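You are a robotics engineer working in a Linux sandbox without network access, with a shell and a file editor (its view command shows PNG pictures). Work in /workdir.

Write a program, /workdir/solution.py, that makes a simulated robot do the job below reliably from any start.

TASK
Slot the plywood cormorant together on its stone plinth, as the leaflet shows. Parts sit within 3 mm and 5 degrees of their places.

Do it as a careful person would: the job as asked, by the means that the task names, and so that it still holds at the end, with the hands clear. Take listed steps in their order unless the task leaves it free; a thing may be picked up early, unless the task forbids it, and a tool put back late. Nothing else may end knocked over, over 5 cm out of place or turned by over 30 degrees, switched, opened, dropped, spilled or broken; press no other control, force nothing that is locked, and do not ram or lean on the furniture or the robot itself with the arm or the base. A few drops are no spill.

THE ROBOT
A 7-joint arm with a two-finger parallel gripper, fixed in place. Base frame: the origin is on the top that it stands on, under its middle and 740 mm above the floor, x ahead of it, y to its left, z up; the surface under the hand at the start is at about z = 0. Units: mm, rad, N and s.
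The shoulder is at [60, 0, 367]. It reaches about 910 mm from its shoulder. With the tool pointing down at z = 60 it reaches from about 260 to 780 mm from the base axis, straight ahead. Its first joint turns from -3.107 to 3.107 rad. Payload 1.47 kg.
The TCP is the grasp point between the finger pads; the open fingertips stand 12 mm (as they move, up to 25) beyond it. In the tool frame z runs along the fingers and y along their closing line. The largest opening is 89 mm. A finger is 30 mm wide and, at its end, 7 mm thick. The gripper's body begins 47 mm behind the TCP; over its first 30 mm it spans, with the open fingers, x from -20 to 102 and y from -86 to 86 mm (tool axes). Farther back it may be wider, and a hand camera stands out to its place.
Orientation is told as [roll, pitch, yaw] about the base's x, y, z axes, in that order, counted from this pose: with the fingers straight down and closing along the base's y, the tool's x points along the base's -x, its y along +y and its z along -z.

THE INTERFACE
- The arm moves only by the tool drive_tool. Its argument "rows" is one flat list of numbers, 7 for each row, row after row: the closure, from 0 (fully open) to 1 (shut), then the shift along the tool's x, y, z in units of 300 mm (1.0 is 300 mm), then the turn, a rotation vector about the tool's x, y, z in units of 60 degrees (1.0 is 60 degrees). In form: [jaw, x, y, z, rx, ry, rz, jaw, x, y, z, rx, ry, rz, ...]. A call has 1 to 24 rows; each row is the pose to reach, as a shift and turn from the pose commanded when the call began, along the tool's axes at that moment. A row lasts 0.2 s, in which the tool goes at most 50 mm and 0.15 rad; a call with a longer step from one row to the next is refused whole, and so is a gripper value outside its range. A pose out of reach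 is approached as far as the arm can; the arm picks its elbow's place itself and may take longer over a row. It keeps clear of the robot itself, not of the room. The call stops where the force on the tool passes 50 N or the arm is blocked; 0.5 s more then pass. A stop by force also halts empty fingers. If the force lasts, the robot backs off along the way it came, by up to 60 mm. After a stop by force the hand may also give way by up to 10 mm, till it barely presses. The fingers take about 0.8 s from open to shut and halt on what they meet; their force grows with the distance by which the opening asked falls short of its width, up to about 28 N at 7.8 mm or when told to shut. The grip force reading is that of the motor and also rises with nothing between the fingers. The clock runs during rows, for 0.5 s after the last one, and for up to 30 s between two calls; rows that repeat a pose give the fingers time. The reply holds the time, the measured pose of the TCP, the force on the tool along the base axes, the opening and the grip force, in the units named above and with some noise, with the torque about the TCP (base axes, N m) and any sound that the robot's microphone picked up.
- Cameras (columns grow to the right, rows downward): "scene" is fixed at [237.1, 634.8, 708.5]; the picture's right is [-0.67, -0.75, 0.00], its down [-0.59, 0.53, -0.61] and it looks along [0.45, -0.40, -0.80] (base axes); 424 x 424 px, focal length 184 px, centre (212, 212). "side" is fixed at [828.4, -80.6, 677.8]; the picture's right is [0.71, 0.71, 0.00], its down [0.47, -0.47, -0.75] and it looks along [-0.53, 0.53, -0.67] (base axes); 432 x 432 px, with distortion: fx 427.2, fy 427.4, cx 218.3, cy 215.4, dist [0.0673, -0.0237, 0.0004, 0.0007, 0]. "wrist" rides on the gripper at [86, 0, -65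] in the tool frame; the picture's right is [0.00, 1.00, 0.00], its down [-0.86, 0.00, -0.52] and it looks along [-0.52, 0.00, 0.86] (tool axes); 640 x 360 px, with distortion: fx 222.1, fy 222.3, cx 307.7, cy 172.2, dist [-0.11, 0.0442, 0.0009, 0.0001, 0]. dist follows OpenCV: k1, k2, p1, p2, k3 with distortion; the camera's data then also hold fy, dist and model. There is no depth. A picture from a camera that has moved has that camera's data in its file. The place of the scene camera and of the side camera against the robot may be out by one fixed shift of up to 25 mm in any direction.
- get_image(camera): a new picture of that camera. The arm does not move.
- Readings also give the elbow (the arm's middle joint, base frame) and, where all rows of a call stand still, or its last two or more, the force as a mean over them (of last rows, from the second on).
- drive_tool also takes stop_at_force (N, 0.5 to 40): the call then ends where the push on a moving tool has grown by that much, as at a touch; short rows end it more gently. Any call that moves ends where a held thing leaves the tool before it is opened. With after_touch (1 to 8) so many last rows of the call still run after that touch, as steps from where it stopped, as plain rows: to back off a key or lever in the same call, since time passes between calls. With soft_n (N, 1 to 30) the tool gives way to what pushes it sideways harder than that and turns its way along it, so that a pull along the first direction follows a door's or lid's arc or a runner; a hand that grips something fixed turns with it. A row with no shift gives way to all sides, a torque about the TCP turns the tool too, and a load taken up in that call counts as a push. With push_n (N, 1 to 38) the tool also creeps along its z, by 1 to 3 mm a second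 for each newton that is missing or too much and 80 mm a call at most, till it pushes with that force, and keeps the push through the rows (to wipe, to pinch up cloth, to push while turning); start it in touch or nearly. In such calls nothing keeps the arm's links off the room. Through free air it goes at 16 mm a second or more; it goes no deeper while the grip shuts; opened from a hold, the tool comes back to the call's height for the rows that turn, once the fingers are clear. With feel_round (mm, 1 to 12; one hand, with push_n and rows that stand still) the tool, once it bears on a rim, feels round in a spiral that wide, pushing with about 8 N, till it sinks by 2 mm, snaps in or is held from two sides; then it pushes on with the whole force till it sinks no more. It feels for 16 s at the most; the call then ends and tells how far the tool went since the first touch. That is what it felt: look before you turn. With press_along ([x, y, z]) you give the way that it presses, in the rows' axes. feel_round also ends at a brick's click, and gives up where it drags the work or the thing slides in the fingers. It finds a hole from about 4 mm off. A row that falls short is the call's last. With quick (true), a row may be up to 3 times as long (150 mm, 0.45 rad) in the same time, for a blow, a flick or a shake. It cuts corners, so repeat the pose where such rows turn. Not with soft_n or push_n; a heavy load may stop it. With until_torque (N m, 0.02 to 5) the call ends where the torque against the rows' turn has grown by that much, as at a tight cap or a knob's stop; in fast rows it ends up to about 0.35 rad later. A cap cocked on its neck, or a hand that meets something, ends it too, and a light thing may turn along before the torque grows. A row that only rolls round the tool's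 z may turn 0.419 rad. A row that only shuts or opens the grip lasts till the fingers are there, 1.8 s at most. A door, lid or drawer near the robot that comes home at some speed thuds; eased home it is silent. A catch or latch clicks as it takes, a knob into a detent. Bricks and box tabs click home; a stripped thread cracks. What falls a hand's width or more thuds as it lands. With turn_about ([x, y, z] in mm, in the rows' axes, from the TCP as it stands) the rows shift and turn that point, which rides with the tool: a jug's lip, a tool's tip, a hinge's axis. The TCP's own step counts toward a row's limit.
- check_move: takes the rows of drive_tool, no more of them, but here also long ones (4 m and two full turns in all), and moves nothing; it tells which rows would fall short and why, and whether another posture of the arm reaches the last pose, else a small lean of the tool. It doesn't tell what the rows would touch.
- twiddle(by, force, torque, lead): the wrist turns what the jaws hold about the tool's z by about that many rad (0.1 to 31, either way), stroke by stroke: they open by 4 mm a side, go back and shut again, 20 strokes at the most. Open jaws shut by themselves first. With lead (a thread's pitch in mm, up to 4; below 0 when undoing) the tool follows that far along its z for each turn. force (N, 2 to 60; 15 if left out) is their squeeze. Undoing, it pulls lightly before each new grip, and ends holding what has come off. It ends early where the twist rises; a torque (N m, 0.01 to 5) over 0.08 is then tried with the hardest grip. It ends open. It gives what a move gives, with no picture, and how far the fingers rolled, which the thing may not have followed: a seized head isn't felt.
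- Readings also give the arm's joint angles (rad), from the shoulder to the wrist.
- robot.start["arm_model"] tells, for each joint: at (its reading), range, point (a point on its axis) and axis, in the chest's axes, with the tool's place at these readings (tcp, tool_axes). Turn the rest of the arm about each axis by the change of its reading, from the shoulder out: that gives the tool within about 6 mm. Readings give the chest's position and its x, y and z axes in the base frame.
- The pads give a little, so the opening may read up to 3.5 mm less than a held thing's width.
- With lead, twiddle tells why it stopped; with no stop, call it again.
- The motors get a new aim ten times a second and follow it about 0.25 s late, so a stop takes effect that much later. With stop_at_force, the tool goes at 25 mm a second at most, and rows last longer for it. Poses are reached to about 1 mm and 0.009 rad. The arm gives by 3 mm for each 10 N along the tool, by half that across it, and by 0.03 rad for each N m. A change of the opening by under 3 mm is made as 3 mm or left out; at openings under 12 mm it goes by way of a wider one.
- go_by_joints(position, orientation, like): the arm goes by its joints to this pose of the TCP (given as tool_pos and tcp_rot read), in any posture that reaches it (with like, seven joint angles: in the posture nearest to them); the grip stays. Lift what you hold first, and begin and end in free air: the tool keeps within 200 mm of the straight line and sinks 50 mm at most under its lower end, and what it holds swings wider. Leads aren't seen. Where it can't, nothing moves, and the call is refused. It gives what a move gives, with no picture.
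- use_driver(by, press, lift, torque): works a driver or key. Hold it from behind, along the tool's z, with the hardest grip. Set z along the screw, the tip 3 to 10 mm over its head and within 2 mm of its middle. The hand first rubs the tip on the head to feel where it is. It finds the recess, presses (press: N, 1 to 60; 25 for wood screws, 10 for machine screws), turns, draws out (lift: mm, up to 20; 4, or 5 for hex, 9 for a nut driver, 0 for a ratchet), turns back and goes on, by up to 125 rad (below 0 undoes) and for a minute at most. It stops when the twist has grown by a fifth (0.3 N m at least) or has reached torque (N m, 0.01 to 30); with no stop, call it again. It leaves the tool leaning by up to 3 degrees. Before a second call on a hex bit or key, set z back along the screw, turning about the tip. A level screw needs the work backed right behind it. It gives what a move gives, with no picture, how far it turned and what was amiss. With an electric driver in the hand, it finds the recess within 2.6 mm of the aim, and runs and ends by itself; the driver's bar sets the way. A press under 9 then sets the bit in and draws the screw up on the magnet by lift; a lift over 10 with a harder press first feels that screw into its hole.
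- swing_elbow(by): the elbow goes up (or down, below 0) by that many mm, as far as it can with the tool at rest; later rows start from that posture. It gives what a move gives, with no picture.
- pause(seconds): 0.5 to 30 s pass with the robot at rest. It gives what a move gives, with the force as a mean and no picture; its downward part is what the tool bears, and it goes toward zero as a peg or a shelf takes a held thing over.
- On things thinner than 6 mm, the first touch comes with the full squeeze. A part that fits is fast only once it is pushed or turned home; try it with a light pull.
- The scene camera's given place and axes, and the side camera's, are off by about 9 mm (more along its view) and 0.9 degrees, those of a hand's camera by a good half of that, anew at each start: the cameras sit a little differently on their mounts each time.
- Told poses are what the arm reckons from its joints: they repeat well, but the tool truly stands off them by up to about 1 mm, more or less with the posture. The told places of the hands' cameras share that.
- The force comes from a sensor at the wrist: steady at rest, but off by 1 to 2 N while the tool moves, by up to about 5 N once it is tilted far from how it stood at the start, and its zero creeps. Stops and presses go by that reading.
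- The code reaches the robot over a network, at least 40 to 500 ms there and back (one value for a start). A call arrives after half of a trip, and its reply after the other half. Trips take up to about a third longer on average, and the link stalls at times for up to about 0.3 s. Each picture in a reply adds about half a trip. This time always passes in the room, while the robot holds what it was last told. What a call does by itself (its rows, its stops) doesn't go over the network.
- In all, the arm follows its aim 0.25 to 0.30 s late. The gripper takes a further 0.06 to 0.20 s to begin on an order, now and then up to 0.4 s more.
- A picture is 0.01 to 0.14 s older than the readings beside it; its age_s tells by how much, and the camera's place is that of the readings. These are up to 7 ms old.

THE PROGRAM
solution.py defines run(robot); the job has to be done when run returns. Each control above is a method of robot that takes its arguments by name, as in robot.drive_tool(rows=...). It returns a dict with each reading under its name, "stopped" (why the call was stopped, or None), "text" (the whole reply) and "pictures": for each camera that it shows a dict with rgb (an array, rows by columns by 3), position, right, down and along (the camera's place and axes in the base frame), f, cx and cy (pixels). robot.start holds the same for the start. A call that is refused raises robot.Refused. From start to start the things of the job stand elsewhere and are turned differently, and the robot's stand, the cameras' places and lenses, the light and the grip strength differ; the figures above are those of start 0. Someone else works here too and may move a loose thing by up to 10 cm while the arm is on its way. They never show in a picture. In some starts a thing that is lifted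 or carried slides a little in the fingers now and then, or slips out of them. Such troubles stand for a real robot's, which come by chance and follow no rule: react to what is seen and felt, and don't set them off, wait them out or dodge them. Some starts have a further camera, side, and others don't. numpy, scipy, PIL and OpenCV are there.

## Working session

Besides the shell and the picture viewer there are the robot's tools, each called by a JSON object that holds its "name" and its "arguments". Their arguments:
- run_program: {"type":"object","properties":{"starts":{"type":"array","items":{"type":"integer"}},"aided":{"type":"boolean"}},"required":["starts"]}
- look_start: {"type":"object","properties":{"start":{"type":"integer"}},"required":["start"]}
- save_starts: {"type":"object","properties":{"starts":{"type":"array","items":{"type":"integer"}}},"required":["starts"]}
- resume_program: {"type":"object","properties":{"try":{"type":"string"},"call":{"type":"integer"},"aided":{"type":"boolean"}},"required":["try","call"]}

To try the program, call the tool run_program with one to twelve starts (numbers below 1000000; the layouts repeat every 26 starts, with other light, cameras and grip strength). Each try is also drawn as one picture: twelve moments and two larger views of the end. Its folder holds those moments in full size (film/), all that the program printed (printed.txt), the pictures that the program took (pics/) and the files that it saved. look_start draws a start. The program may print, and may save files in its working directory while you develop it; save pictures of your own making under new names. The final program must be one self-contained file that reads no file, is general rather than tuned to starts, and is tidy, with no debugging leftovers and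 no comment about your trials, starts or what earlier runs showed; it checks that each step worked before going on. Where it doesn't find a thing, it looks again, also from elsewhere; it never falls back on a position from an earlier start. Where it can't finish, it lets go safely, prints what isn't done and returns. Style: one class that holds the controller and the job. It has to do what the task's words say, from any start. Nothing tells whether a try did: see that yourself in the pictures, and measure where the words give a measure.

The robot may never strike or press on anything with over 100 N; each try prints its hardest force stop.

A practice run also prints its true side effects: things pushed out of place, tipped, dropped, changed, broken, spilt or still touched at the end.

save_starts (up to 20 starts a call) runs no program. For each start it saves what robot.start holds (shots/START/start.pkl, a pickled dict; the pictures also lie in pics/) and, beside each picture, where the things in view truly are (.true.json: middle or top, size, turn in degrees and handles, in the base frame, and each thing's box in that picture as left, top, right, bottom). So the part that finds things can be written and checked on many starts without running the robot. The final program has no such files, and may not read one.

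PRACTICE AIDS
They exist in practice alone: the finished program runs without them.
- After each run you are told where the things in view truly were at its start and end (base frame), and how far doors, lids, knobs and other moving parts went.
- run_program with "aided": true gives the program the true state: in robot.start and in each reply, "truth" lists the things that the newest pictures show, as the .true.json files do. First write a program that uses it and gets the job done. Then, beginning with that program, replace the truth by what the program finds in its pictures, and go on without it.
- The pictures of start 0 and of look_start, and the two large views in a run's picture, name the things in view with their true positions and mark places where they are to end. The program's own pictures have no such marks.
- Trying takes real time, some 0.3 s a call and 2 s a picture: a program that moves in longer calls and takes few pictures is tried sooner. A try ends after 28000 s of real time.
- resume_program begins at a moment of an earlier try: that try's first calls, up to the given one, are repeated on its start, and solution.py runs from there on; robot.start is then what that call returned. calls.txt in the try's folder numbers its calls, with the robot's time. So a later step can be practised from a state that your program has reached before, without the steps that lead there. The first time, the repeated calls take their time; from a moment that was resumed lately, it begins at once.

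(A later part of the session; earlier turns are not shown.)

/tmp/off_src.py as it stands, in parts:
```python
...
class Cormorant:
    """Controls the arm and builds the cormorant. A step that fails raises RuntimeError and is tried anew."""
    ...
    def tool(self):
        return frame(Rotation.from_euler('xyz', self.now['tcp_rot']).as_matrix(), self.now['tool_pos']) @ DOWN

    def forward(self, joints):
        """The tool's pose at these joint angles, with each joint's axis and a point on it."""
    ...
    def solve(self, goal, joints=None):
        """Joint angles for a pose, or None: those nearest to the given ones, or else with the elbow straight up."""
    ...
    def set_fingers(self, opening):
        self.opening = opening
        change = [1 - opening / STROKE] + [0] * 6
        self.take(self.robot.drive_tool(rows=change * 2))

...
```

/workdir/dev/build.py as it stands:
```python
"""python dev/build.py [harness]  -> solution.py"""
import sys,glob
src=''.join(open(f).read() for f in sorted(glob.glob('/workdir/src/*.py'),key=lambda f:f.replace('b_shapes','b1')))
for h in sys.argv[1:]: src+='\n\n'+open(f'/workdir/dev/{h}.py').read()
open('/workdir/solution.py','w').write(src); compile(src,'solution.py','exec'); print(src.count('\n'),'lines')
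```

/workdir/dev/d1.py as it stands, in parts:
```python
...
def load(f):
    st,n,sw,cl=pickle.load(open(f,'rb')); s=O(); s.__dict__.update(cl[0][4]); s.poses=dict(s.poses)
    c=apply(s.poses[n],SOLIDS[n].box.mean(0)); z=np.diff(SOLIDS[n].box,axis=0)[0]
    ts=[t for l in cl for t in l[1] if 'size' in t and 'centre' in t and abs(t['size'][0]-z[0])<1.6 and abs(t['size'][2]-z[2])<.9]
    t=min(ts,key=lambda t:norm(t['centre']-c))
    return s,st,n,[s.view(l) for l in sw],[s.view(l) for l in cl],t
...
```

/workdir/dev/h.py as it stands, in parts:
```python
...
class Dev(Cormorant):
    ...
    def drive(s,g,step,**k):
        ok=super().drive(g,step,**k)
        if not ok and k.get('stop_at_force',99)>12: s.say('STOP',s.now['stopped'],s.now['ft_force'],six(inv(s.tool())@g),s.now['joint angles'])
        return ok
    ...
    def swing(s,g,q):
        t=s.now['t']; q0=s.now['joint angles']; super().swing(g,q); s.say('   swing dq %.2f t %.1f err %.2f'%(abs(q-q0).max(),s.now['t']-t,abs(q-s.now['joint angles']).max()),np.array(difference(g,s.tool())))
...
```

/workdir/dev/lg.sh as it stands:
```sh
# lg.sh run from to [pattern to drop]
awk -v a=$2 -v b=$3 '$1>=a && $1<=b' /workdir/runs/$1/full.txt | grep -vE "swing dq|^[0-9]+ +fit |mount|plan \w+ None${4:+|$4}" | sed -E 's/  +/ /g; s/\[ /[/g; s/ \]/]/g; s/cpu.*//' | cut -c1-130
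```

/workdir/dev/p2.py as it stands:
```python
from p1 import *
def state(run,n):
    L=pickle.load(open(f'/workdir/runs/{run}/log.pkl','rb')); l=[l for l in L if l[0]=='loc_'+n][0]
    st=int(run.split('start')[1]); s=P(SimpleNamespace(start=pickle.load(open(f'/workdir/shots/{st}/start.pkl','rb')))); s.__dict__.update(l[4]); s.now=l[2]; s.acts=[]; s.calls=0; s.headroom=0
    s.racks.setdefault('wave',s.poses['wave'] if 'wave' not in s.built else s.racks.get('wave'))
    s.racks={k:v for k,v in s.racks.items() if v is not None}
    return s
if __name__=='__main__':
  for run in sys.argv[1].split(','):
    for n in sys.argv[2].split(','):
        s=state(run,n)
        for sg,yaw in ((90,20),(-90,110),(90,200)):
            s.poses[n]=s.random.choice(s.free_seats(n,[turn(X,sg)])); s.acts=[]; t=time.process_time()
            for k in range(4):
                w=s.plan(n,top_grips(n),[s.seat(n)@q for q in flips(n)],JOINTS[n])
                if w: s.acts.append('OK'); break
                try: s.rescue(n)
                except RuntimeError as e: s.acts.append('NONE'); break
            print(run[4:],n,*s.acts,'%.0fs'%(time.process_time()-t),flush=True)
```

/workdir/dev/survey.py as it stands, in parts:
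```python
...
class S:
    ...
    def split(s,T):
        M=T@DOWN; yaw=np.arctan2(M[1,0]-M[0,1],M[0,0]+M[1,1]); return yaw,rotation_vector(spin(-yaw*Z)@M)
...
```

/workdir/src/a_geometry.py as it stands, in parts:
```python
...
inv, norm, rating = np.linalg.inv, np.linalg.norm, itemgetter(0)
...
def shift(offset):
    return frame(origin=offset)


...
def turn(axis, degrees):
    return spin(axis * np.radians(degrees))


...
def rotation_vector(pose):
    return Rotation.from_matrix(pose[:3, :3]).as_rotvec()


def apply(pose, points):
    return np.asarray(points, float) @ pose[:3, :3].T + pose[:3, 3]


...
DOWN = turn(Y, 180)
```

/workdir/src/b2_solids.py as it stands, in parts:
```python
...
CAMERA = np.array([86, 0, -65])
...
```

```bash
cd /workdir; cat > dev/fin.py <<'E'
import pickle,glob,sys,numpy as np
for f in sorted(glob.glob(f'/workdir/runs/{sys.argv[1]}*/log.pkl')):
    L=pickle.load(open(f,'rb')); last={}
    for l in L[-3:]:
        for t in l[1]:
            if 'size' in t and 'centre' in t: last[(t['name'],tuple(t['size']),round(t['centre'][0]/20),round(t['centre'][1]/20))]=t
    P=[t for t in last.values() if t['name']=='stone plinth']
    if not P: continue
    y=P[0]['yaw']; print(f.split('/')[-2],' '.join('%s %.1f/%.1f'%(t['name'].split()[-1],(t['yaw']-y+45)%90-45,t['tilt']) for t in last.values() if t['name'] not in('stone plinth','sculpture board','cormorant leaflet')))
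E
python dev/fin.py 019; python dev/fin.py 020
```

```text
019_start11 section 0.0/0.0 rib 1.0/0.0 rib 0.0/0.0 rib 0.0/0.0 rib 0.0/0.0 rib 0.0/0.0 fan 0.0/0.0 wing 0.0/0.0 wing 0.0/0.0 wave 0.0/0.0
019_start12 section 0.0/0.0 rib 1.0/0.0 rib -2.0/0.0 rib -2.0/0.0 rib -2.0/0.0 rib -3.0/0.0 fan -1.0/0.0 wing 0.0/0.0 wing 0.0/0.0 wave 0.0/0.0
019_start14 section 0.0/0.0 rib 0.0/0.0 rib -1.0/0.0 rib -1.0/0.0 rib -1.0/0.0 rib 0.0/0.0 fan 0.0/0.0 wing 0.0/0.0 wing 0.0/0.0 wave 0.0/0.0
019_start15 section 0.0/29.0 rib 16.0/90.0 rib 0.0/29.0 rib 0.0/29.0 rib 0.0/29.0 rib 0.0/29.0 fan 0.0/0.0 wing 0.0/0.0 wing 0.0/0.0 wave 0.0/0.0
019_start18 section 0.0/0.0 rib 0.0/0.0 rib 0.0/0.0 rib 0.0/0.0 rib 0.0/0.0 rib -2.0/0.0 fan 0.0/0.0 wing 0.0/0.0 wing 0.0/0.0 wave 0.0/0.0
019_start21 section 0.0/0.0 rib 0.0/0.0 rib 1.0/0.0 rib 1.0/0.0 rib 1.0/0.0 rib 1.0/0.0 fan 0.0/0.0 wing 1.0/0.0 wing 1.0/0.0 wave 0.0/0.0 fan 0.0/0.0
019_start22 section 0.0/1.0 rib -1.0/0.0 rib -1.0/0.0 rib -1.0/0.0 rib -2.0/2.0 rib 0.0/1.0 fan 0.0/0.0 wing 0.0/0.0 wing 0.0/0.0 wave 0.0/0.0 section 0.0/0.0 rib 0.0/0.0 rib 0.0/0.0
019_start23 section 0.0/0.0 rib 0.0/0.0 rib 1.0/0.0 rib 1.0/0.0 rib 1.0/0.0 rib 0.0/0.0 fan 0.0/0.0 wing 0.0/2.0 wing 0.0/0.0 wave 0.0/0.0 wing 0.0/0.0
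019_start24 section 0.0/0.0 rib 0.0/0.0 rib 1.0/0.0 rib 1.0/0.0 rib 1.0/0.0 rib 0.0/0.0 fan 0.0/0.0 wing 0.0/0.0 wing 0.0/0.0 wave 0.0/0.0
019_start3 section 0.0/0.0 rib 0.0/0.0 rib 0.0/0.0 rib 0.0/0.0 rib 0.0/0.0 rib 3.0/0.0 fan 0.0/0.0 wing 0.0/0.0 wing 0.0/2.0 wave 0.0/0.0 wing 0.0/0.0
019_start5 section 0.0/0.0 rib 0.0/0.0 rib 1.0/0.0 rib 1.0/0.0 rib 1.0/0.0 rib 0.0/0.0 fan 0.0/0.0 wing 0.0/0.0 wing 0.0/0.0 wave 0.0/0.0
019_start8 section 0.0/0.0 rib 0.0/0.0 rib 0.0/0.0 rib 0.0/0.0 rib 0.0/0.0 rib 0.0/0.0 fan -1.0/0.0 wing 0.0/0.0 wing 0.0/2.0 wave 0.0/0.0 wing 0.0/0.0
020_start10 section -36.0/109.0 rib 0.0/0.0 rib 0.0/0.0 rib 0.0/0.0 rib 0.0/0.0 rib 0.0/0.0 fan 0.0/0.0 wing 0.0/0.0 wing 0.0/0.0 wave 0.0/3.0
020_start13 section 0.0/0.0 rib 0.0/0.0 rib 1.0/0.0 rib 1.0/0.0 rib -1.0/2.0 rib 0.0/0.0 fan 0.0/0.0 wing 0.0/0.0 wing 0.0/0.0 wave 0.0/0.0 rib 1.0/0.0
020_start14 section 0.0/0.0 rib 0.0/0.0 rib 0.0/0.0 rib 0.0/0.0 rib 31.0/90.0 rib 2.0/0.0 fan 0.0/0.0 wing 1.0/0.0 wing 0.0/0.0 wave 0.0/0.0
020_start15 section 0.0/0.0 rib 1.0/0.0 rib 3.0/0.0 rib 3.0/0.0 rib 0.0/2.0 rib 0.0/1.0 fan 0.0/0.0 wing 0.0/0.0 wing 0.0/0.0 wave 0.0/0.0 rib 3.0/0.0 rib 0.0/0.0
020_start16 section 0.0/0.0 rib 0.0/0.0 rib 0.0/0.0 rib 0.0/0.0 rib -2.0/1.0 rib -1.0/0.0 fan 0.0/0.0 wing 0.0/0.0 wing 0.0/0.0 wave 0.0/0.0 rib 0.0/0.0
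020_start17 section 0.0/0.0 rib 0.0/0.0 rib 0.0/0.0 rib 0.0/0.0 rib 0.0/0.0 rib 1.0/0.0 fan 0.0/0.0 wing 0.0/0.0 wing 0.0/0.0 wave 0.0/0.0
020_start2 section 0.0/0.0 rib 0.0/0.0 rib -1.0/0.0 rib -1.0/0.0 rib -1.0/2.0 rib -1.0/0.0 fan 0.0/0.0 wing 0.0/0.0 wing 0.0/2.0 wave 0.0/0.0 rib -1.0/0.0 wing 0.0/0.0
020_start20 section -25.0/87.0 rib 0.0/0.0 rib 0.0/0.0 rib 0.0/0.0 rib 0.0/0.0 rib 0.0/0.0 fan 0.0/0.0 wing 0.0/0.0 wing 0.0/6.0 wave 0.0/0.0
020_start24 section 0.0/0.0 rib 0.0/0.0 rib -1.0/0.0 rib -1.0/0.0 rib 0.0/2.0 rib 0.0/0.0 fan 0.0/0.0 wing 0.0/0.0 wing 0.0/0.0 wave 0.0/0.0 section 0.0/0.0 rib -1.0/0.0 rib 0.0/0.0
020_start25 section 0.0/1.0 rib 0.0/1.0 rib 1.0/2.0 rib 1.0/2.0 rib 0.0/2.0 rib -3.0/1.0 fan 0.0/1.0 wing -39.0/74.0 wing 0.0/2.0 wave 0.0/0.0
020_start4 section 0.0/0.0 rib 0.0/0.0 rib 1.0/0.0 rib 1.0/0.0 rib 1.0/0.0 rib 0.0/0.0 fan 0.0/0.0 wing 0.0/0.0 wing 1.0/0.0 wave 0.0/0.0
020_start7 section 0.0/0.0 rib -1.0/0.0 rib 0.0/0.0 rib 0.0/0.0 rib 0.0/0.0 rib 0.0/0.0 fan 0.0/0.0 wing 0.0/0.0 wing 0.0/0.0 wave 0.0/0.0
```

```bash
cd /workdir; grep -n "STOP\|SETBACK\|TRANSFER" runs/020_start14/full.txt | cut -c1-200 | head -24; python - <<'E'
import pickle,numpy as np
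s=pickle.load(open('/workdir/shots/14/start.pkl','rb')); print(s['arm_model'])
E
sed -n 205,214p runs/020_start17/full.txt | cut -c1-200;  sed -n 376,385p runs/020_start25/full.txt | cut -c1-200
```

```text
90:215 SETBACK DROP white
157:267 TRANSFER white edge>board90 tilts 25 25 open 58 exit [ 0.  0. 45.]
189:352 TRANSFER white edge>foot0 tilts 57 34 open 58 exit [ 0.  0. 45.]
251:534 SETBACK DROP yellow
315:585 TRANSFER yellow edge>foot0 tilts 20 58 open 72 exit [ 0.  0. 45.]
319:629 SETBACK the yellow part slipped out of the fingers
380:686 TRANSFER yellow edge>foot30 tilts 21 62 open 68 exit [ 0.  0. 45.]
398:792 SETBACK the yellow part slipped out of the fingers
488:856 TRANSFER yellow edge>board90 tilts 13 0 open 72 exit [ 0.  0. 45.]
522:937 TRANSFER yellow edge>foot0 tilts 33 59 open 72 exit [ 0.  0. 45.]
526:977 SETBACK the yellow part slipped out of the fingers
527:980 STOP None [0.2, 0.1, 0.0] [  0.   0. -45.   0.   0.   0.] [1.864, 0.328, 0.155, 2.621, -1.618, 0.843, 1.333]
529:981 STOP None [0.2, 0.3, 0.0] [   5.3  130.8 -123.1   -0.1   -0.1   -0.1] [1.792, 0.246, 0.225, 2.651, -1.573, 0.845, 1.264]
530:981 SETBACK the arm stopped short (None)
532:983 STOP None [0.1, 0.0, 0.0] [   4.7  131.8 -123.     0.1    0.1    0. ] [1.794, 0.248, 0.225, 2.651, -1.571, 0.846, 1.264]
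533:983 SETBACK the arm stopped short (None)
535:984 STOP None [0.0, 0.0, 0.0] [   4.7  131.6 -122.8   -0.    -0.     0. ] [1.794, 0.248, 0.225, 2.651, -1.571, 0.846, 1.264]
536:984 SETBACK the arm stopped short (None)
538:985 STOP None [0.1, 0.0, 0.0] [   4.7  131.5 -122.7   -0.    -0.     0. ] [1.794, 0.248, 0.225, 2.651, -1.571, 0.846, 1.264]
539:985 SETBACK the arm stopped short (None)
541:987 STOP None [0.1, 0.0, 0.0] [   4.7  131.6 -122.8   -0.    -0.     0. ] [1.794, 0.248, 0.225, 2.651, -1.571, 0.846, 1.264]
542:987 SETBACK the arm stopped short (None)
544:988 STOP None [0.1, 0.0, -0.1] [   4.7  131.5 -122.7   -0.    -0.     0. ] [1.794, 0.248, 0.225, 2.651, -1.571, 0.846, 1.264]
545:988 SETBACK the arm stopped short (None)
{'at': [1.51372, -0.62989, -1.32017, 2.34817, -0.69953, 1.08961, -2.52148], 'range': [[-3.05433, 3.05433], [-2.02458, 2.05949], [-3.05433, 3.05433], [-0.05236, 3.15905], [-3.05433, 3.05433], [-1.65806, 3.10669], [-3.05433, 3.05433]], 'point': [[60.0, 0.0, 0.0], [60.0, 0.0, 0.0], [50.1, -172.3, 236.8], [101.5, -164.7, 244.5], [399.9, -12.7, 138.6], [399.9, -12.7, 138.6], [461.7, 31.5, 41.6]], 'axis': [[0.0, 0.0, 1.0], [-0.9984, 0.0571, 0.0], [-0.0336, -0.5881, 0.8081], [-0.2029, 0.7957, 0.5707], [0.7212, 0.5157, -0.4626], [-0.5817, 0.8134, -0.0002], [0.0002, 0.0, -1.0]], 'slides': [False, False, False, False, False, False, False], 'tcp': [461.7, 31.5, -108.2], 'tool_axes': [[-1.0, -0.0007, -0.0002], [-0.0007, 1.0, 0.0], [0.0002, 0.0, -1.0]]}
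409    fit yellow 1 6 [-2.3  0.3  2.3  1.1  3.2 -0.3] 0.22
409    fit yellow 1 6 [-1.4  0.7 -2.4 -1.7  6.7 -0.3] 0.16
409    fit yellow 1 6 [-0.2  0.1  0.2  0.9 19.1  0.5] 0.31
409    fit yellow 1 6 [ 0.  0. -0.  0. 20. -0.] 0.97
409 located yellow [ 1.  -0.3  1.2] tilt 90 est tilt 90 lean 90 [-344.1   50.5    3.3]
409 plan yellow None cpu 0.0
409 plan yellow rise 0.0 [ -1.6  20.9  29.9 -20.1 -42.9 -90.7] cpu 3.3
409 TRANSFER yellow edge>foot0 tilts 50 42 open 72 exit [ 0.  0. 45.]
423 SETBACK it found no way there; nothing moved
427    swing dq 0.71 t 1.8 err 0.04 [0.7 0.2]
807    fit wing2 1 [78, 79, 80, 81] [-1.3  1.4 -0.6  8.5 -5.3 -0.9] 0.12
807    fit wing2 1 [78, 79, 80, 81] [-1.7  0.8 -0.9  6.2 -2.   0.5] 0.10
807    fit wing2 1 [78, 79, 80, 81] [-1.7 -0.5  3.6  1.6  0.1 -0.2] 0.11
807    fit wing2 1 [78, 79, 80, 81] [-0.1 -1.1 -6.7  0.8 -0.7 -2.1] 0.17
807    fit wing2 1 [78, 79, 80, 81] [-3.3 -0.6 -2.6  0.8  4.4 -1.2] 0.17
807    fit wing2 1 [78, 79, 80, 81] [ 4.4 -0.6 -5.5  1.  -8.1 -0.7] 0.15
807    fit wing2 1 [78, 79, 80, 81] [  4.8   0.   -8.   -0.3 -10.3   0.7] 0.17
807 mount [ 2.2 -5.  -3.8 -0.2 -0.5 -0.3] ground 11.6 missing []
807 SETBACK it found no way there; nothing moved
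807 SETBACK it found no way there; nothing moved
```

```bash
cd /workdir/dev; cat > q1.py <<'E'
from p2 import *
s=state('020_start14','wave')
for q in ([1.864, 0.328, 0.155, 2.621, -1.618, 0.843, 1.333],[1.794, 0.248, 0.225, 2.651, -1.571, 0.846, 1.264]):
    T,ax,pt=s.forward(np.array(q)); print(T,pt, 'cam',apply(T,CAMERA))
L=pickle.load(open('/workdir/runs/020_start17/log.pkl','rb'))
print(L[-1][2].keys())
E
OMP_NUM_THREADS=1 python q1.py; grep -n " 97[0-9]\.\| 98[0-2]\." ../runs/020_start14/calls.txt; grep -n " 4[012][0-9]\." ../runs/020_start17/calls.txt
```

```text
[[ -0.6    0.56   0.57  25.46]
 [  0.8    0.39   0.45 354.51]
 [  0.03   0.73  -0.68  85.42]
 [  0.     0.     0.     1.  ]] [[ 60.     0.1  367.  ]
 [ 60.     0.1  367.  ]
 [ 32.67  90.49 644.39]
 [ 10.7  135.18 627.69]
 [-64.58 257.64 307.22]
 [-64.58 257.64 307.22]
 [-60.65 286.74 187.56]] cam [-63.45 393.93 131.93]
[[ -0.6    0.56   0.57  25.54]
 [  0.8    0.39   0.45 354.37]
 [  0.03   0.73  -0.68 105.27]
 [  0.     0.     0.     1.  ]] [[ 60.     0.1  367.  ]
 [ 60.     0.1  367.  ]
 [ 44.03  70.26 651.05]
 [ 21.61 116.08 638.5 ]
 [-62.01 252.92 326.02]
 [-62.01 252.92 326.02]
 [-60.46 286.63 207.52]] cam [-63.27 393.83 151.91]
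dict_keys(['stopped', 'text', 't', 'tool_pos', 'tcp_rot', 'ft_force', 'wrist_torque', 'width', 'finger_force', 'joint angles', 'elbow', 'chest position', 'chest axes'])
364:364 971.1 s drive_tool
365:365 976.8 s drive_tool
366:366 978.7 s drive_tool
367:367 979.9 s drive_tool
368:368 981.2 s drive_tool
369:369 982.6 s drive_tool
171:171 401.5 s go_by_joints
172:172 401.8 s get_image
173:173 403.3 s drive_tool
174:174 407.6 s go_by_joints
175:175 408.8 s drive_tool
176:176 409.1 s get_image
177:177 421.9 s drive_tool
178:178 423.3 s drive_tool
179:179 425.2 s drive_tool
180:180 427.0 s go_by_joints
181:181 427.3 s get_image
```

```bash
cd /workdir; cat > dev/probe2.py <<'E'
np.set_printoptions(precision=2,suppress=True,linewidth=200)
def run(robot):
    s=Cormorant(robot)
    q=np.array([1.794, 0.248, 0.225, 2.651, -1.571, 0.846, 1.264]); T=s.forward(q)[0]
    def show(t): print(t,s.now['t'],s.now['tool_pos'],s.now['joint angles'],s.now['text'][:0] if 't' not in s.now else s.now['text'].split('\n')[0][:300])
    s.drive(shift((410 - s.tool()[2, 3]) * Z) @ s.tool(), 30)
    s.set_fingers(20)
    U=shift(150*Z)@T; qu=s.solve(U,q); print(qu, s.solve(U), s.solve(T))
    s.swing(U,qu); show('up')
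    s.swing(T,q); show('there')
    def rows(goal):
        c=inv(s.tool())@goal; return [.8,*c[:3,3]/300,*rotation_vector(c)*3/np.pi]
    print(robot.check_move(rows=rows(U))['text'][:500])
    print(s.drive(U,30)); show('rows'); print(s.now['text'][:600])
    print(s.drive(U,5)); show('rows')
    s.swing(U,s.solve(U,s.now['joint angles'])); show('joints')
E
python dev/build.py probe2
```

```text
1390 lines
```

{"name": "run_program", "arguments": {"starts": [14], "aided": true}}

```text
start 14: the program crashed; ended at 5 s after 3 calls; force stops 0; side effects: none; picture: runs/022_start14/film.png
truly, at the start (base frame, mm): cormorant body section middle [285.0, 215.0, 95.0], turned -180.0 degrees; plywood rib middle [575.0, 440.0, 31.0], turned 180.0 degrees; plywood rib middle [575.0, 365.0, 37.0], turned 180.0 degrees; plywood rib middle [680.0, 365.0, 40.0], turned 180.0 degrees; plywood rib middle [575.0, 290.0, 38.0], turned 180.0 degrees; plywood rib middle [680.0, 440.0, 33.0], turned -180.0 degrees; tail fan middle [680.0, 290.0, 38.0], turned 180.0 degrees; plywood wing middle [148.0, 365.0, 58.0], turned 180.0 degrees; plywood wing middle [138.0, 290.0, 58.0], turned 180.0 degrees; plywood wave middle [140.0, 440.0, 30.0], turned -180.0 degrees; cormorant leaflet middle [427.0, -6.0, 133.0], turned -164.0 degrees; sculpture board middle [380.0, 330.0, 12.0], turned 180.0 degrees; stone plinth middle [380.0, 366.0, 27.0], turned 180.0 degrees
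truly, at the end (base frame, mm): cormorant body section middle [285.0, 215.0, 95.0], turned -180.0 degrees; plywood rib middle [575.0, 440.0, 31.0], turned 180.0 degrees; plywood rib middle [575.0, 365.0, 37.0], turned 180.0 degrees; plywood rib middle [680.0, 365.0, 40.0], turned 180.0 degrees; plywood rib middle [575.0, 290.0, 38.0], turned 180.0 degrees; plywood rib middle [680.0, 440.0, 33.0], turned -180.0 degrees; tail fan middle [680.0, 290.0, 38.0], turned 180.0 degrees; plywood wing middle [148.0, 365.0, 58.0], turned 180.0 degrees; plywood wing middle [138.0, 290.0, 58.0], turned 180.0 degrees; plywood wave middle [140.0, 440.0, 30.0], turned -180.0 degrees; cormorant leaflet middle [427.0, -6.0, 133.0], turned -164.0 degrees
[ 1.77 -0.34  0.28  2.75 -1.04  0.85  0.61] [ 2.06 -0.32  0.    2.74 -1.11  0.93  0.66] [ 2.02  0.24  0.    2.65 -1.55  0.79  1.26]
Traceback (most recent call last):
  File "solution.py", line 1383, in run
    s.swing(U,qu); show('up')
    ~~~~~~~^^^^^^
  File "solution.py", line 494, in swing
    self.take(self.robot.go_by_joints(position=goal[:3, 3].tolist(), orientation=angles.tolist(),
              ~~~~~~~~~~~~~~~~~~~~~~~^^^^^^^^^^^^^^^^^^^^^^^^^^^^^^^^^^^^^^^^^^^^^^^^^^^^^^^^^^^^
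Refused: it found no way there; nothing moved
```

```bash
cd /workdir; python - <<'E'
import pickle,glob,numpy as np
np.set_printoptions(precision=2,suppress=True,linewidth=200)
Q=[]
for f in sorted(glob.glob('runs/0[12]*/log.pkl')):
    try: Q+=[l[2]['joint angles'] for l in pickle.load(open(f,'rb'))]
    except Exception as e: pass
Q=np.array(Q); print(len(Q)); print(Q.min(0),Q.max(0)); print(np.sort(Q[:,3])[-30:]); print(Q[np.argsort(Q[:,3])[-6:]])
E
cat > dev/probe2.py <<'E'
np.set_printoptions(precision=2,suppress=True,linewidth=200)
def run(robot):
    s=Cormorant(robot)
    s.drive(shift((410 - s.tool()[2, 3]) * Z) @ s.tool(), 30)
    s.set_fingers(20)
    def rows(goal):
        c=inv(s.tool())@goal; return [.8,*c[:3,3]/300,*rotation_vector(c)*3/np.pi]
    for q in ([1.77,-0.34,0.28,2.75,-1.04,0.85,0.61],[1.2,-0.3,0,2.55,0,0.85,0],[1.2,-0.3,0,2.63,0,0.85,0],[1.2,-0.3,0,2.7,0,0.85,0],[1.2,-0.6,0,2.7,0,0.3,0],[1.2,-0.6,0,2.8,0,0.3,0],[1.2,-0.2,0,2.2,0,1.9,0],[1.2,-0.2,0,2.2,0,2.3,0],[1.2,-0.2,0,2.2,0,2.3,2.8],[1.2,-0.6,0,2.2,0,-0.3,0],[1.2,-0.6,0,2.2,0,-0.8,0]):
        q=np.array(q); T=s.forward(q)[0]
        print(q,T[:3,3],robot.check_move(rows=rows(T))['text'][:300])
        try: s.swing(T,q); print('   ok',s.now['joint angles'])
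        except Exception as e: print('   ',e)
E
python dev/build.py probe2
```

```text
5719
[-2.   -1.31 -1.85  0.41 -2.32 -0.77 -2.88] [2.09 1.37 2.67 3.06 1.9  2.03 2.92]
[2.94 2.94 2.95 2.95 2.95 2.96 2.96 2.96 2.96 2.97 2.98 2.98 2.98 2.98 2.98 2.98 2.99 3.   3.   3.   3.01 3.01 3.01 3.01 3.01 3.02 3.02 3.02 3.05 3.06]
[[ 0.3  -0.3   0.02  3.01  0.01  0.43 -0.47]
 [ 0.07 -0.12  0.03  3.02 -0.32 -0.02 -2.77]
 [ 0.96 -0.84 -0.57  3.02 -0.53  0.94 -1.47]
 [ 0.1  -0.12 -0.03  3.02 -0.36 -0.03 -2.72]
 [ 1.34 -1.14  0.07  3.05  0.06  1.23  2.14]
 [ 0.51 -0.77 -0.01  3.06 -0.01  0.85 -1.85]]
1386 lines
```

{"name": "run_program", "arguments": {"starts": [14], "aided": true}}

```text
start 14: the program ran to its end; ended at 34 s after 24 calls; force stops 0; side effects: none; picture: runs/023_start14/film.png
truly, at the start (base frame, mm): cormorant body section middle [285.0, 215.0, 95.0], turned -180.0 degrees; plywood rib middle [575.0, 440.0, 31.0], turned 180.0 degrees; plywood rib middle [575.0, 365.0, 37.0], turned 180.0 degrees; plywood rib middle [680.0, 365.0, 40.0], turned 180.0 degrees; plywood rib middle [575.0, 290.0, 38.0], turned 180.0 degrees; plywood rib middle [680.0, 440.0, 33.0], turned -180.0 degrees; tail fan middle [680.0, 290.0, 38.0], turned 180.0 degrees; plywood wing middle [148.0, 365.0, 58.0], turned 180.0 degrees; plywood wing middle [138.0, 290.0, 58.0], turned 180.0 degrees; plywood wave middle [140.0, 440.0, 30.0], turned -180.0 degrees; cormorant leaflet middle [427.0, -6.0, 133.0], turned -164.0 degrees; sculpture board middle [380.0, 330.0, 12.0], turned 180.0 degrees; stone plinth middle [380.0, 366.0, 27.0], turned 180.0 degrees
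truly, at the end (base frame, mm): cormorant body section middle [285.0, 215.0, 95.0], turned -180.0 degrees; plywood rib middle [575.0, 440.0, 31.0], turned 180.0 degrees; plywood rib middle [575.0, 365.0, 37.0], turned 180.0 degrees; plywood rib middle [680.0, 365.0, 40.0], turned 180.0 degrees; plywood rib middle [575.0, 290.0, 38.0], turned 180.0 degrees; plywood rib middle [680.0, 440.0, 33.0], turned -180.0 degrees; tail fan middle [680.0, 290.0, 38.0], turned 180.0 degrees; plywood wing middle [148.0, 365.0, 58.0], turned 180.0 degrees; plywood wing middle [138.0, 290.0, 58.0], turned 180.0 degrees; plywood wave middle [140.0, 440.0, 30.0], turned -180.0 degrees
[ 1.77 -0.34  0.28  2.75 -1.04  0.85  0.61] [ 25.02 354.86 255.44] would fall short: row 1 (row 1: the arm would meet the robot's body; short by 76.0 mm and 0.175 rad; no clear posture reaches the last pose from here; it does with the tool turned by [-0.157, 0.209, 0.0] rad about the base axes)
    it found no way there; nothing moved
[ 1.2  -0.3   0.    2.55  0.    0.85  0.  ] [192.21 340.37 264.2 ] every row is in reach
   ok [1.234, -0.298, -0.031, 2.548, -0.012, 0.85, 0.01]
[ 1.2  -0.3   0.    2.63  0.    0.85  0.  ] [180.21 309.51 233.4 ] every row is in reach
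   ok [1.227, -0.298, -0.026, 2.628, -0.012, 0.852, 0.01]
[ 1.2  -0.3   0.    2.7   0.    0.85  0.  ] [169.   280.7  208.68] every row is in reach
   ok [1.168, -0.302, 0.035, 2.702, 0.01, 0.848, -0.009]
[ 1.2 -0.6  0.   2.7  0.   0.3  0. ] [217.75 406.04 401.88] every row is in reach
   ok [1.19, -0.597, 0.009, 2.693, 0.019, 0.307, -0.016]
[ 1.2 -0.6  0.   2.8  0.   0.3  0. ] [208.17 381.42 347.39] every row is in reach
   ok [1.187, -0.6, 0.016, 2.8, 0.023, 0.302, -0.016]
[ 1.2 -0.2  0.   2.2  0.   1.9  0. ] [140.54 207.48 361.17] every row is in reach
   ok [1.208, -0.201, -0.007, 2.199, 0.002, 1.899, 0.005]
[ 1.2 -0.2  0.   2.2  0.   2.3  0. ] [111.16 131.91 424.06] every row is in reach
   ok [1.192, -0.202, 0.007, 2.201, 0.002, 2.299, 0.0]
[ 1.2 -0.2  0.   2.2  0.   2.3  2.8] [111.16 131.88 424.11] every row is in reach
   ok [1.206, -0.199, -0.003, 2.199, 0.0, 2.302, 2.805]
[ 1.2 -0.6  0.   2.2  0.  -0.3  0. ] [219.43 410.28 845.3 ] would fall short: row 1 (row 1: the arm would meet the robot's body; short by 279.0 mm and 1.693 rad; another posture of the arm reaches the last pose)
   ok [1.185, -0.599, 0.0, 2.199, -0.047, -0.3, 0.051]
[ 1.2 -0.6  0.   2.2  0.  -0.8  0. ] [185.59 323.24 932.53] every row is in reach
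   ok [1.148, -0.602, 0.019, 2.201, -0.026, -0.799, 0.052]
```

```bash
cd /workdir; cat > dev/probe2.py <<'E'
import pickle
np.set_printoptions(precision=2,suppress=True,linewidth=200)
def run(robot):
    s=Cormorant(robot); R=np.random.default_rng(int(abs(sum(s.now['joint angles']))*1e4)); out=[]
    s.drive(shift((410 - s.tool()[2, 3]) * Z) @ s.tool(), 30)
    s.set_fingers(20)
    def rows(goal):
        c=inv(s.tool())@goal; return [.8,*c[:3,3]/300,*rotation_vector(c)*3/np.pi]
    while len(out)<250:
        T=turn(Z,R.uniform(-20,110))@shift((R.uniform(200,600),0,R.uniform(20,420)))@turn(Z,R.uniform(0,360))@turn(X,R.uniform(0,65))@turn(Z,R.uniform(0,360))@DOWN
        q=s.solve(T)
        if q is None: continue
        try: r=robot.check_move(rows=rows(T))
        except robot.Refused as e: print(e); continue
        if not out: print(r.keys())
        out.append((T,q,r['text']))
    pickle.dump(out,open('cm.pkl','wb'))
E
python dev/build.py probe2
```

```text
1391 lines
```

{"name": "run_program", "arguments": {"starts": [14,0], "aided": true}}

```text
start 14: the program ran to its end; ended at 101 s after 252 calls; force stops 0; side effects: none; picture: runs/024_start14/film.png
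truly, at the start (base frame, mm): cormorant body section middle [285.0, 215.0, 95.0], turned -180.0 degrees; plywood rib middle [575.0, 440.0, 31.0], turned 180.0 degrees; plywood rib middle [575.0, 365.0, 37.0], turned 180.0 degrees; plywood rib middle [680.0, 365.0, 40.0], turned 180.0 degrees; plywood rib middle [575.0, 290.0, 38.0], turned 180.0 degrees; plywood rib middle [680.0, 440.0, 33.0], turned -180.0 degrees; tail fan middle [680.0, 290.0, 38.0], turned 180.0 degrees; plywood wing middle [148.0, 365.0, 58.0], turned 180.0 degrees; plywood wing middle [138.0, 290.0, 58.0], turned 180.0 degrees; plywood wave middle [140.0, 440.0, 30.0], turned -180.0 degrees; cormorant leaflet middle [427.0, -6.0, 133.0], turned -164.0 degrees; sculpture board middle [380.0, 330.0, 12.0], turned 180.0 degrees; stone plinth middle [380.0, 366.0, 27.0], turned 180.0 degrees
truly, at the end (base frame, mm): cormorant body section middle [285.0, 215.0, 95.0], turned -180.0 degrees; plywood rib middle [575.0, 440.0, 31.0], turned 180.0 degrees; plywood rib middle [575.0, 365.0, 37.0], turned 180.0 degrees; plywood rib middle [680.0, 365.0, 40.0], turned 180.0 degrees; plywood rib middle [575.0, 290.0, 38.0], turned 180.0 degrees; plywood rib middle [680.0, 440.0, 33.0], turned -180.0 degrees; tail fan middle [680.0, 290.0, 38.0], turned 180.0 degrees; plywood wing middle [148.0, 365.0, 58.0], turned 180.0 degrees; plywood wing middle [138.0, 290.0, 58.0], turned 180.0 degrees; plywood wave middle [140.0, 440.0, 30.0], turned -180.0 degrees; cormorant leaflet middle [427.0, -6.0, 133.0], turned -164.0 degrees
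dict_keys(['stopped', 'text', 'every row is in reach', 'truth', 'pictures'])

start 0: the program ran to its end; ended at 59 s after 252 calls; force stops 0; side effects: none; picture: runs/024_start0/film.png
truly, at the start (base frame, mm): cormorant body section middle [265.0, 465.0, 95.0], turned 90.0 degrees; plywood rib middle [490.0, 175.0, 31.0], turned 90.0 degrees; plywood rib middle [415.0, 175.0, 37.0], turned 90.0 degrees; plywood rib middle [415.0, 70.0, 40.0], turned 90.0 degrees; plywood rib middle [340.0, 175.0, 38.0], turned 90.0 degrees; plywood rib middle [490.0, 70.0, 33.0], turned 90.0 degrees; tail fan middle [340.0, 70.0, 38.0], turned 90.0 degrees; plywood wing middle [415.0, 602.0, 58.0], turned 90.0 degrees; plywood wing middle [340.0, 612.0, 58.0], turned 90.0 degrees; plywood wave middle [490.0, 610.0, 30.0], turned 90.0 degrees; stone plinth middle [416.0, 370.0, 27.0], turned 90.0 degrees; sculpture board middle [380.0, 370.0, 12.0], turned 90.0 degrees
truly, at the end (base frame, mm): cormorant body section middle [265.0, 465.0, 95.0], turned 90.0 degrees; plywood rib middle [490.0, 175.0, 31.0], turned 90.0 degrees; plywood rib middle [415.0, 175.0, 37.0], turned 90.0 degrees; plywood rib middle [415.0, 70.0, 40.0], turned 90.0 degrees; plywood rib middle [340.0, 175.0, 38.0], turned 90.0 degrees; plywood rib middle [490.0, 70.0, 33.0], turned 90.0 degrees; tail fan middle [340.0, 70.0, 38.0], turned 90.0 degrees; plywood wing middle [415.0, 602.0, 58.0], turned 90.0 degrees; plywood wing middle [340.0, 612.0, 58.0], turned 90.0 degrees; plywood wave middle [490.0, 610.0, 30.0], turned 90.0 degrees; stone plinth middle [416.0, 370.0, 27.0], turned 90.0 degrees
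dict_keys(['stopped', 'text', 'every row is in reach', 'truth', 'pictures'])
```

```bash
cd /workdir; python dev/build.py; cd dev; cat > q2.py <<'E'
from p2 import *
import re,collections
s=state('020_start14','wave')
D=sum((pickle.load(open(f'/workdir/runs/024_start{k}/cm.pkl','rb')) for k in (14,0)),[])
print(collections.Counter(re.sub(r'-?\d+\.?\d*','#',t)[:200] for _,_,t in D))
bad=np.array(['no clear posture' in t or 'no posture' in t for _,_,t in D])
for (T,q,t),b in zip(D,bad):
    if b:
        pt=s.forward(q)[2]; print(q,'tcp r %.0f z %.0f'%(np.hypot(*T[:2,3]),T[2,3]),'w r %.0f z %.0f'%(np.hypot(*pt[5,:2]),pt[5,2]),'w7 r %.0f z %.0f'%(np.hypot(*pt[6,:2]),pt[6,2]),t[31:60])
E
OMP_NUM_THREADS=1 python q2.py
```

```text
1372 lines
Counter({'every row is in reach': 366, 'would fall short: row # (row #: joint #, # at its end (# is at the shoulder); short by # mm and # rad; another posture of the arm reaches the last pose)': 66, 'would fall short: row # (row #: joint # at its end (# is at the shoulder); short by # mm and # rad; another posture of the arm reaches the last pose)': 40, "would fall short: row # (row #: the arm would meet the robot's body; short by # mm and # rad; another posture of the arm reaches the last pose)": 15, "would fall short: row # (row #: the arm would meet the robot's body; short by # mm and # rad; no clear posture reaches the last pose from here; it does with the tool turned by [#, #, #] rad about the ": 7, "would fall short: row # (row #: the arm would meet the robot's body; short by # mm and # rad; no clear posture reaches the last pose from here)": 4, 'would fall short: row # (row #: joint #, # at its end (# is at the shoulder); short by # mm and # rad; no clear posture reaches the last pose from here)': 1, 'would fall short: row # (row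 #: joint #, #, # at its end (# is at the shoulder); short by # mm and # rad; another posture of the arm reaches the last pose)': 1})
[ 2.41 -0.27  0.    2.27 -0.64  1.77 -2.06] tcp r 284 z 392 w r 274 z 591 w7 r 304 z 487  the arm would meet the robot
[ 1.73  0.58  0.    2.25 -0.18  1.28  0.29] tcp r 238 z 80 w r 378 z 281 w7 r 345 z 164  the arm would meet the robot
[1.66 0.08 0.   2.88 1.18 0.6  0.92] tcp r 223 z 84 w r 215 z 332 w7 r 242 z 212  joint 2, 7 at its end (1 is 
[ 1.31  0.17  0.    2.89  1.34  0.25 -1.46] tcp r 255 z 55 w r 229 z 312 w7 r 264 z 201  the arm would meet the robot
[ 1.88  0.03  0.    2.83 -0.3   0.71  1.12] tcp r 202 z 96 w r 220 z 350 w7 r 248 z 230  the arm would meet the robot
[ 1.29  0.35  0.    2.74 -1.35  0.16 -0.79] tcp r 285 z 31 w r 268 z 286 w7 r 281 z 179  the arm would meet the robot
[ 1.23  0.48  0.    2.43  0.22  1.12 -2.61] tcp r 221 z 73 w r 362 z 287 w7 r 335 z 167  the arm would meet the robot
[ 0.39  0.58  0.    2.48  0.63  1.19 -0.87] tcp r 238 z 72 w r 366 z 248 w7 r 325 z 137  the arm would meet the robot
[ 2.33 -0.6   0.    2.62 -0.79  1.26  0.85] tcp r 314 z 363 w r 183 z 561 w7 r 266 z 473  the arm would meet the robot
[ 0.67  0.63  0.    2.46  0.44  1.06 -2.15] tcp r 210 z 40 w r 359 z 235 w7 r 321 z 119  the arm would meet the robot
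[ 1.13  0.31  0.    2.64  0.7   0.73 -2.84] tcp r 272 z 64 w r 311 z 310 w7 r 328 z 188  the arm would meet the robot
[ 2.28  0.02  0.    2.77 -0.68  1.15 -2.76] tcp r 211 z 154 w r 215 z 365 w7 r 222 z 247  the arm would meet the robot
```

View /workdir/runs/020_start14/film.png

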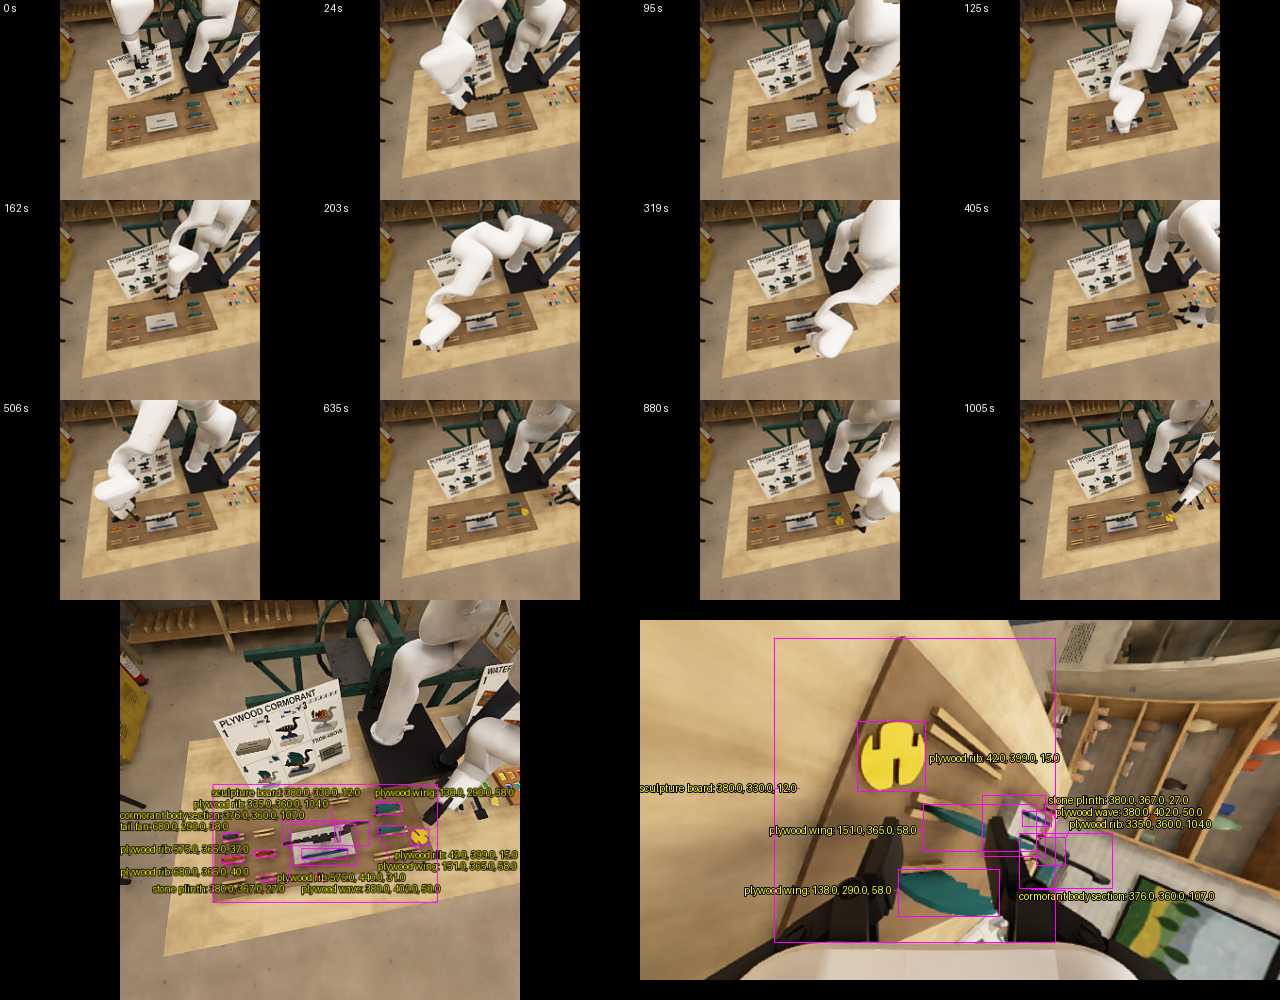

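```bash
cd /workdir; bash dev/lg.sh 020_start10 60 330 | head -70; echo; bash dev/lg.sh 020_start20 100 260 | head -30
```

```text
63 located wave [0.8 -0.4 0.] tilt 0 est tilt 0 lean 0 [240.8 -108.4 13.4]
63 plan wave rise 0.0 [-0. 0. 44.7 0. -0. 0.] 
76 picked wave 6.0 [0.2 -0.1 0.3] tilt 1
92 peck 0.9 rise 0.0 at [0.1 -0.9] [-0.1 1.4 0.1] tilt 0 
101 INSPECT wave True [-0.1 0.5 0.] tilt 0
107 located body [-0.4 0.6 -0.2] tilt 0 est tilt 0 lean 0 [98.4 117.1 75.7]
107 plan body rise 0.0 [1.6 -0. 104.5 -12.6 -0. 179.6] 
124 picked body 6.0 [-3.1 0.9 -22.2] tilt 3
138 peck 27.1 rise 0.0 at [18. -5.1] [-7.5 0.7 -18.1] tilt 17 
154 peck 27.5 rise 0.0 at [9.8 -4.8] [-9.6 1.1 -17.6] tilt 22 
168 peck 23.7 rise 0.0 at [14.7 -2.5] [-11.6 0.2 -14.7] tilt 31 
183 peck 21.5 rise 0.0 at [17.2 -1.6] [-13.1 0.6 -12.5] tilt 38 R
197 peck 15.1 rise 0.0 at [26.3 -2.3] [-14.4 0.2 -9.2] tilt 48 R
224 INSPECT body False [19.3 4.5 -1.2] tilt 50
224 SETBACK the body part does not sit in its place
251 INSPECT body False [65.9 -97.7 -74.2] tilt 109
277 located body [-0.2 -0.6 1.] tilt 109 est tilt 109 lean 66 [66.2 -118. 25.5]
277 SETBACK the body part cannot be taken from where it is
326 located body [-0.1 -0.8 1.] tilt 109 est tilt 109 lean 66 [66.2 -118.1 25.7]
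326 SETBACK the body part cannot be taken from where it is

104 INSPECT wave True [-0.1 -0.5 0.] tilt 0
110 located body [0.7 -0.3 -0.1] tilt 0 est tilt 0 lean 0 [-99.1 -116.9 75.7]
110 plan body rise 0.0 [5. 0. 102.7 0. -0. 0.] 
124 picked body 6.1 [-0.1 -0.7 0.3] tilt 0
126 DROP body 0.24 [262.6 311.9 228.7]
126 SETBACK DROP body
130 survey
183 located body [-1.1 -1.1 1.] tilt 87 est tilt 86 lean 86 [-169.5 -34.9 9.7]
183 SETBACK the body part cannot be taken from where it is
219 located body [-1.2 -1. 1.1] tilt 87 est tilt 86 lean 86 [-169.5 -35. 9.7]
219 SETBACK the body part cannot be taken from where it is
254 located body [-1.3 -0.9 1.1] tilt 87 est tilt 86 lean 86 [-169.5 -35.1 9.6]
254 SETBACK the body part cannot be taken from where it is
```

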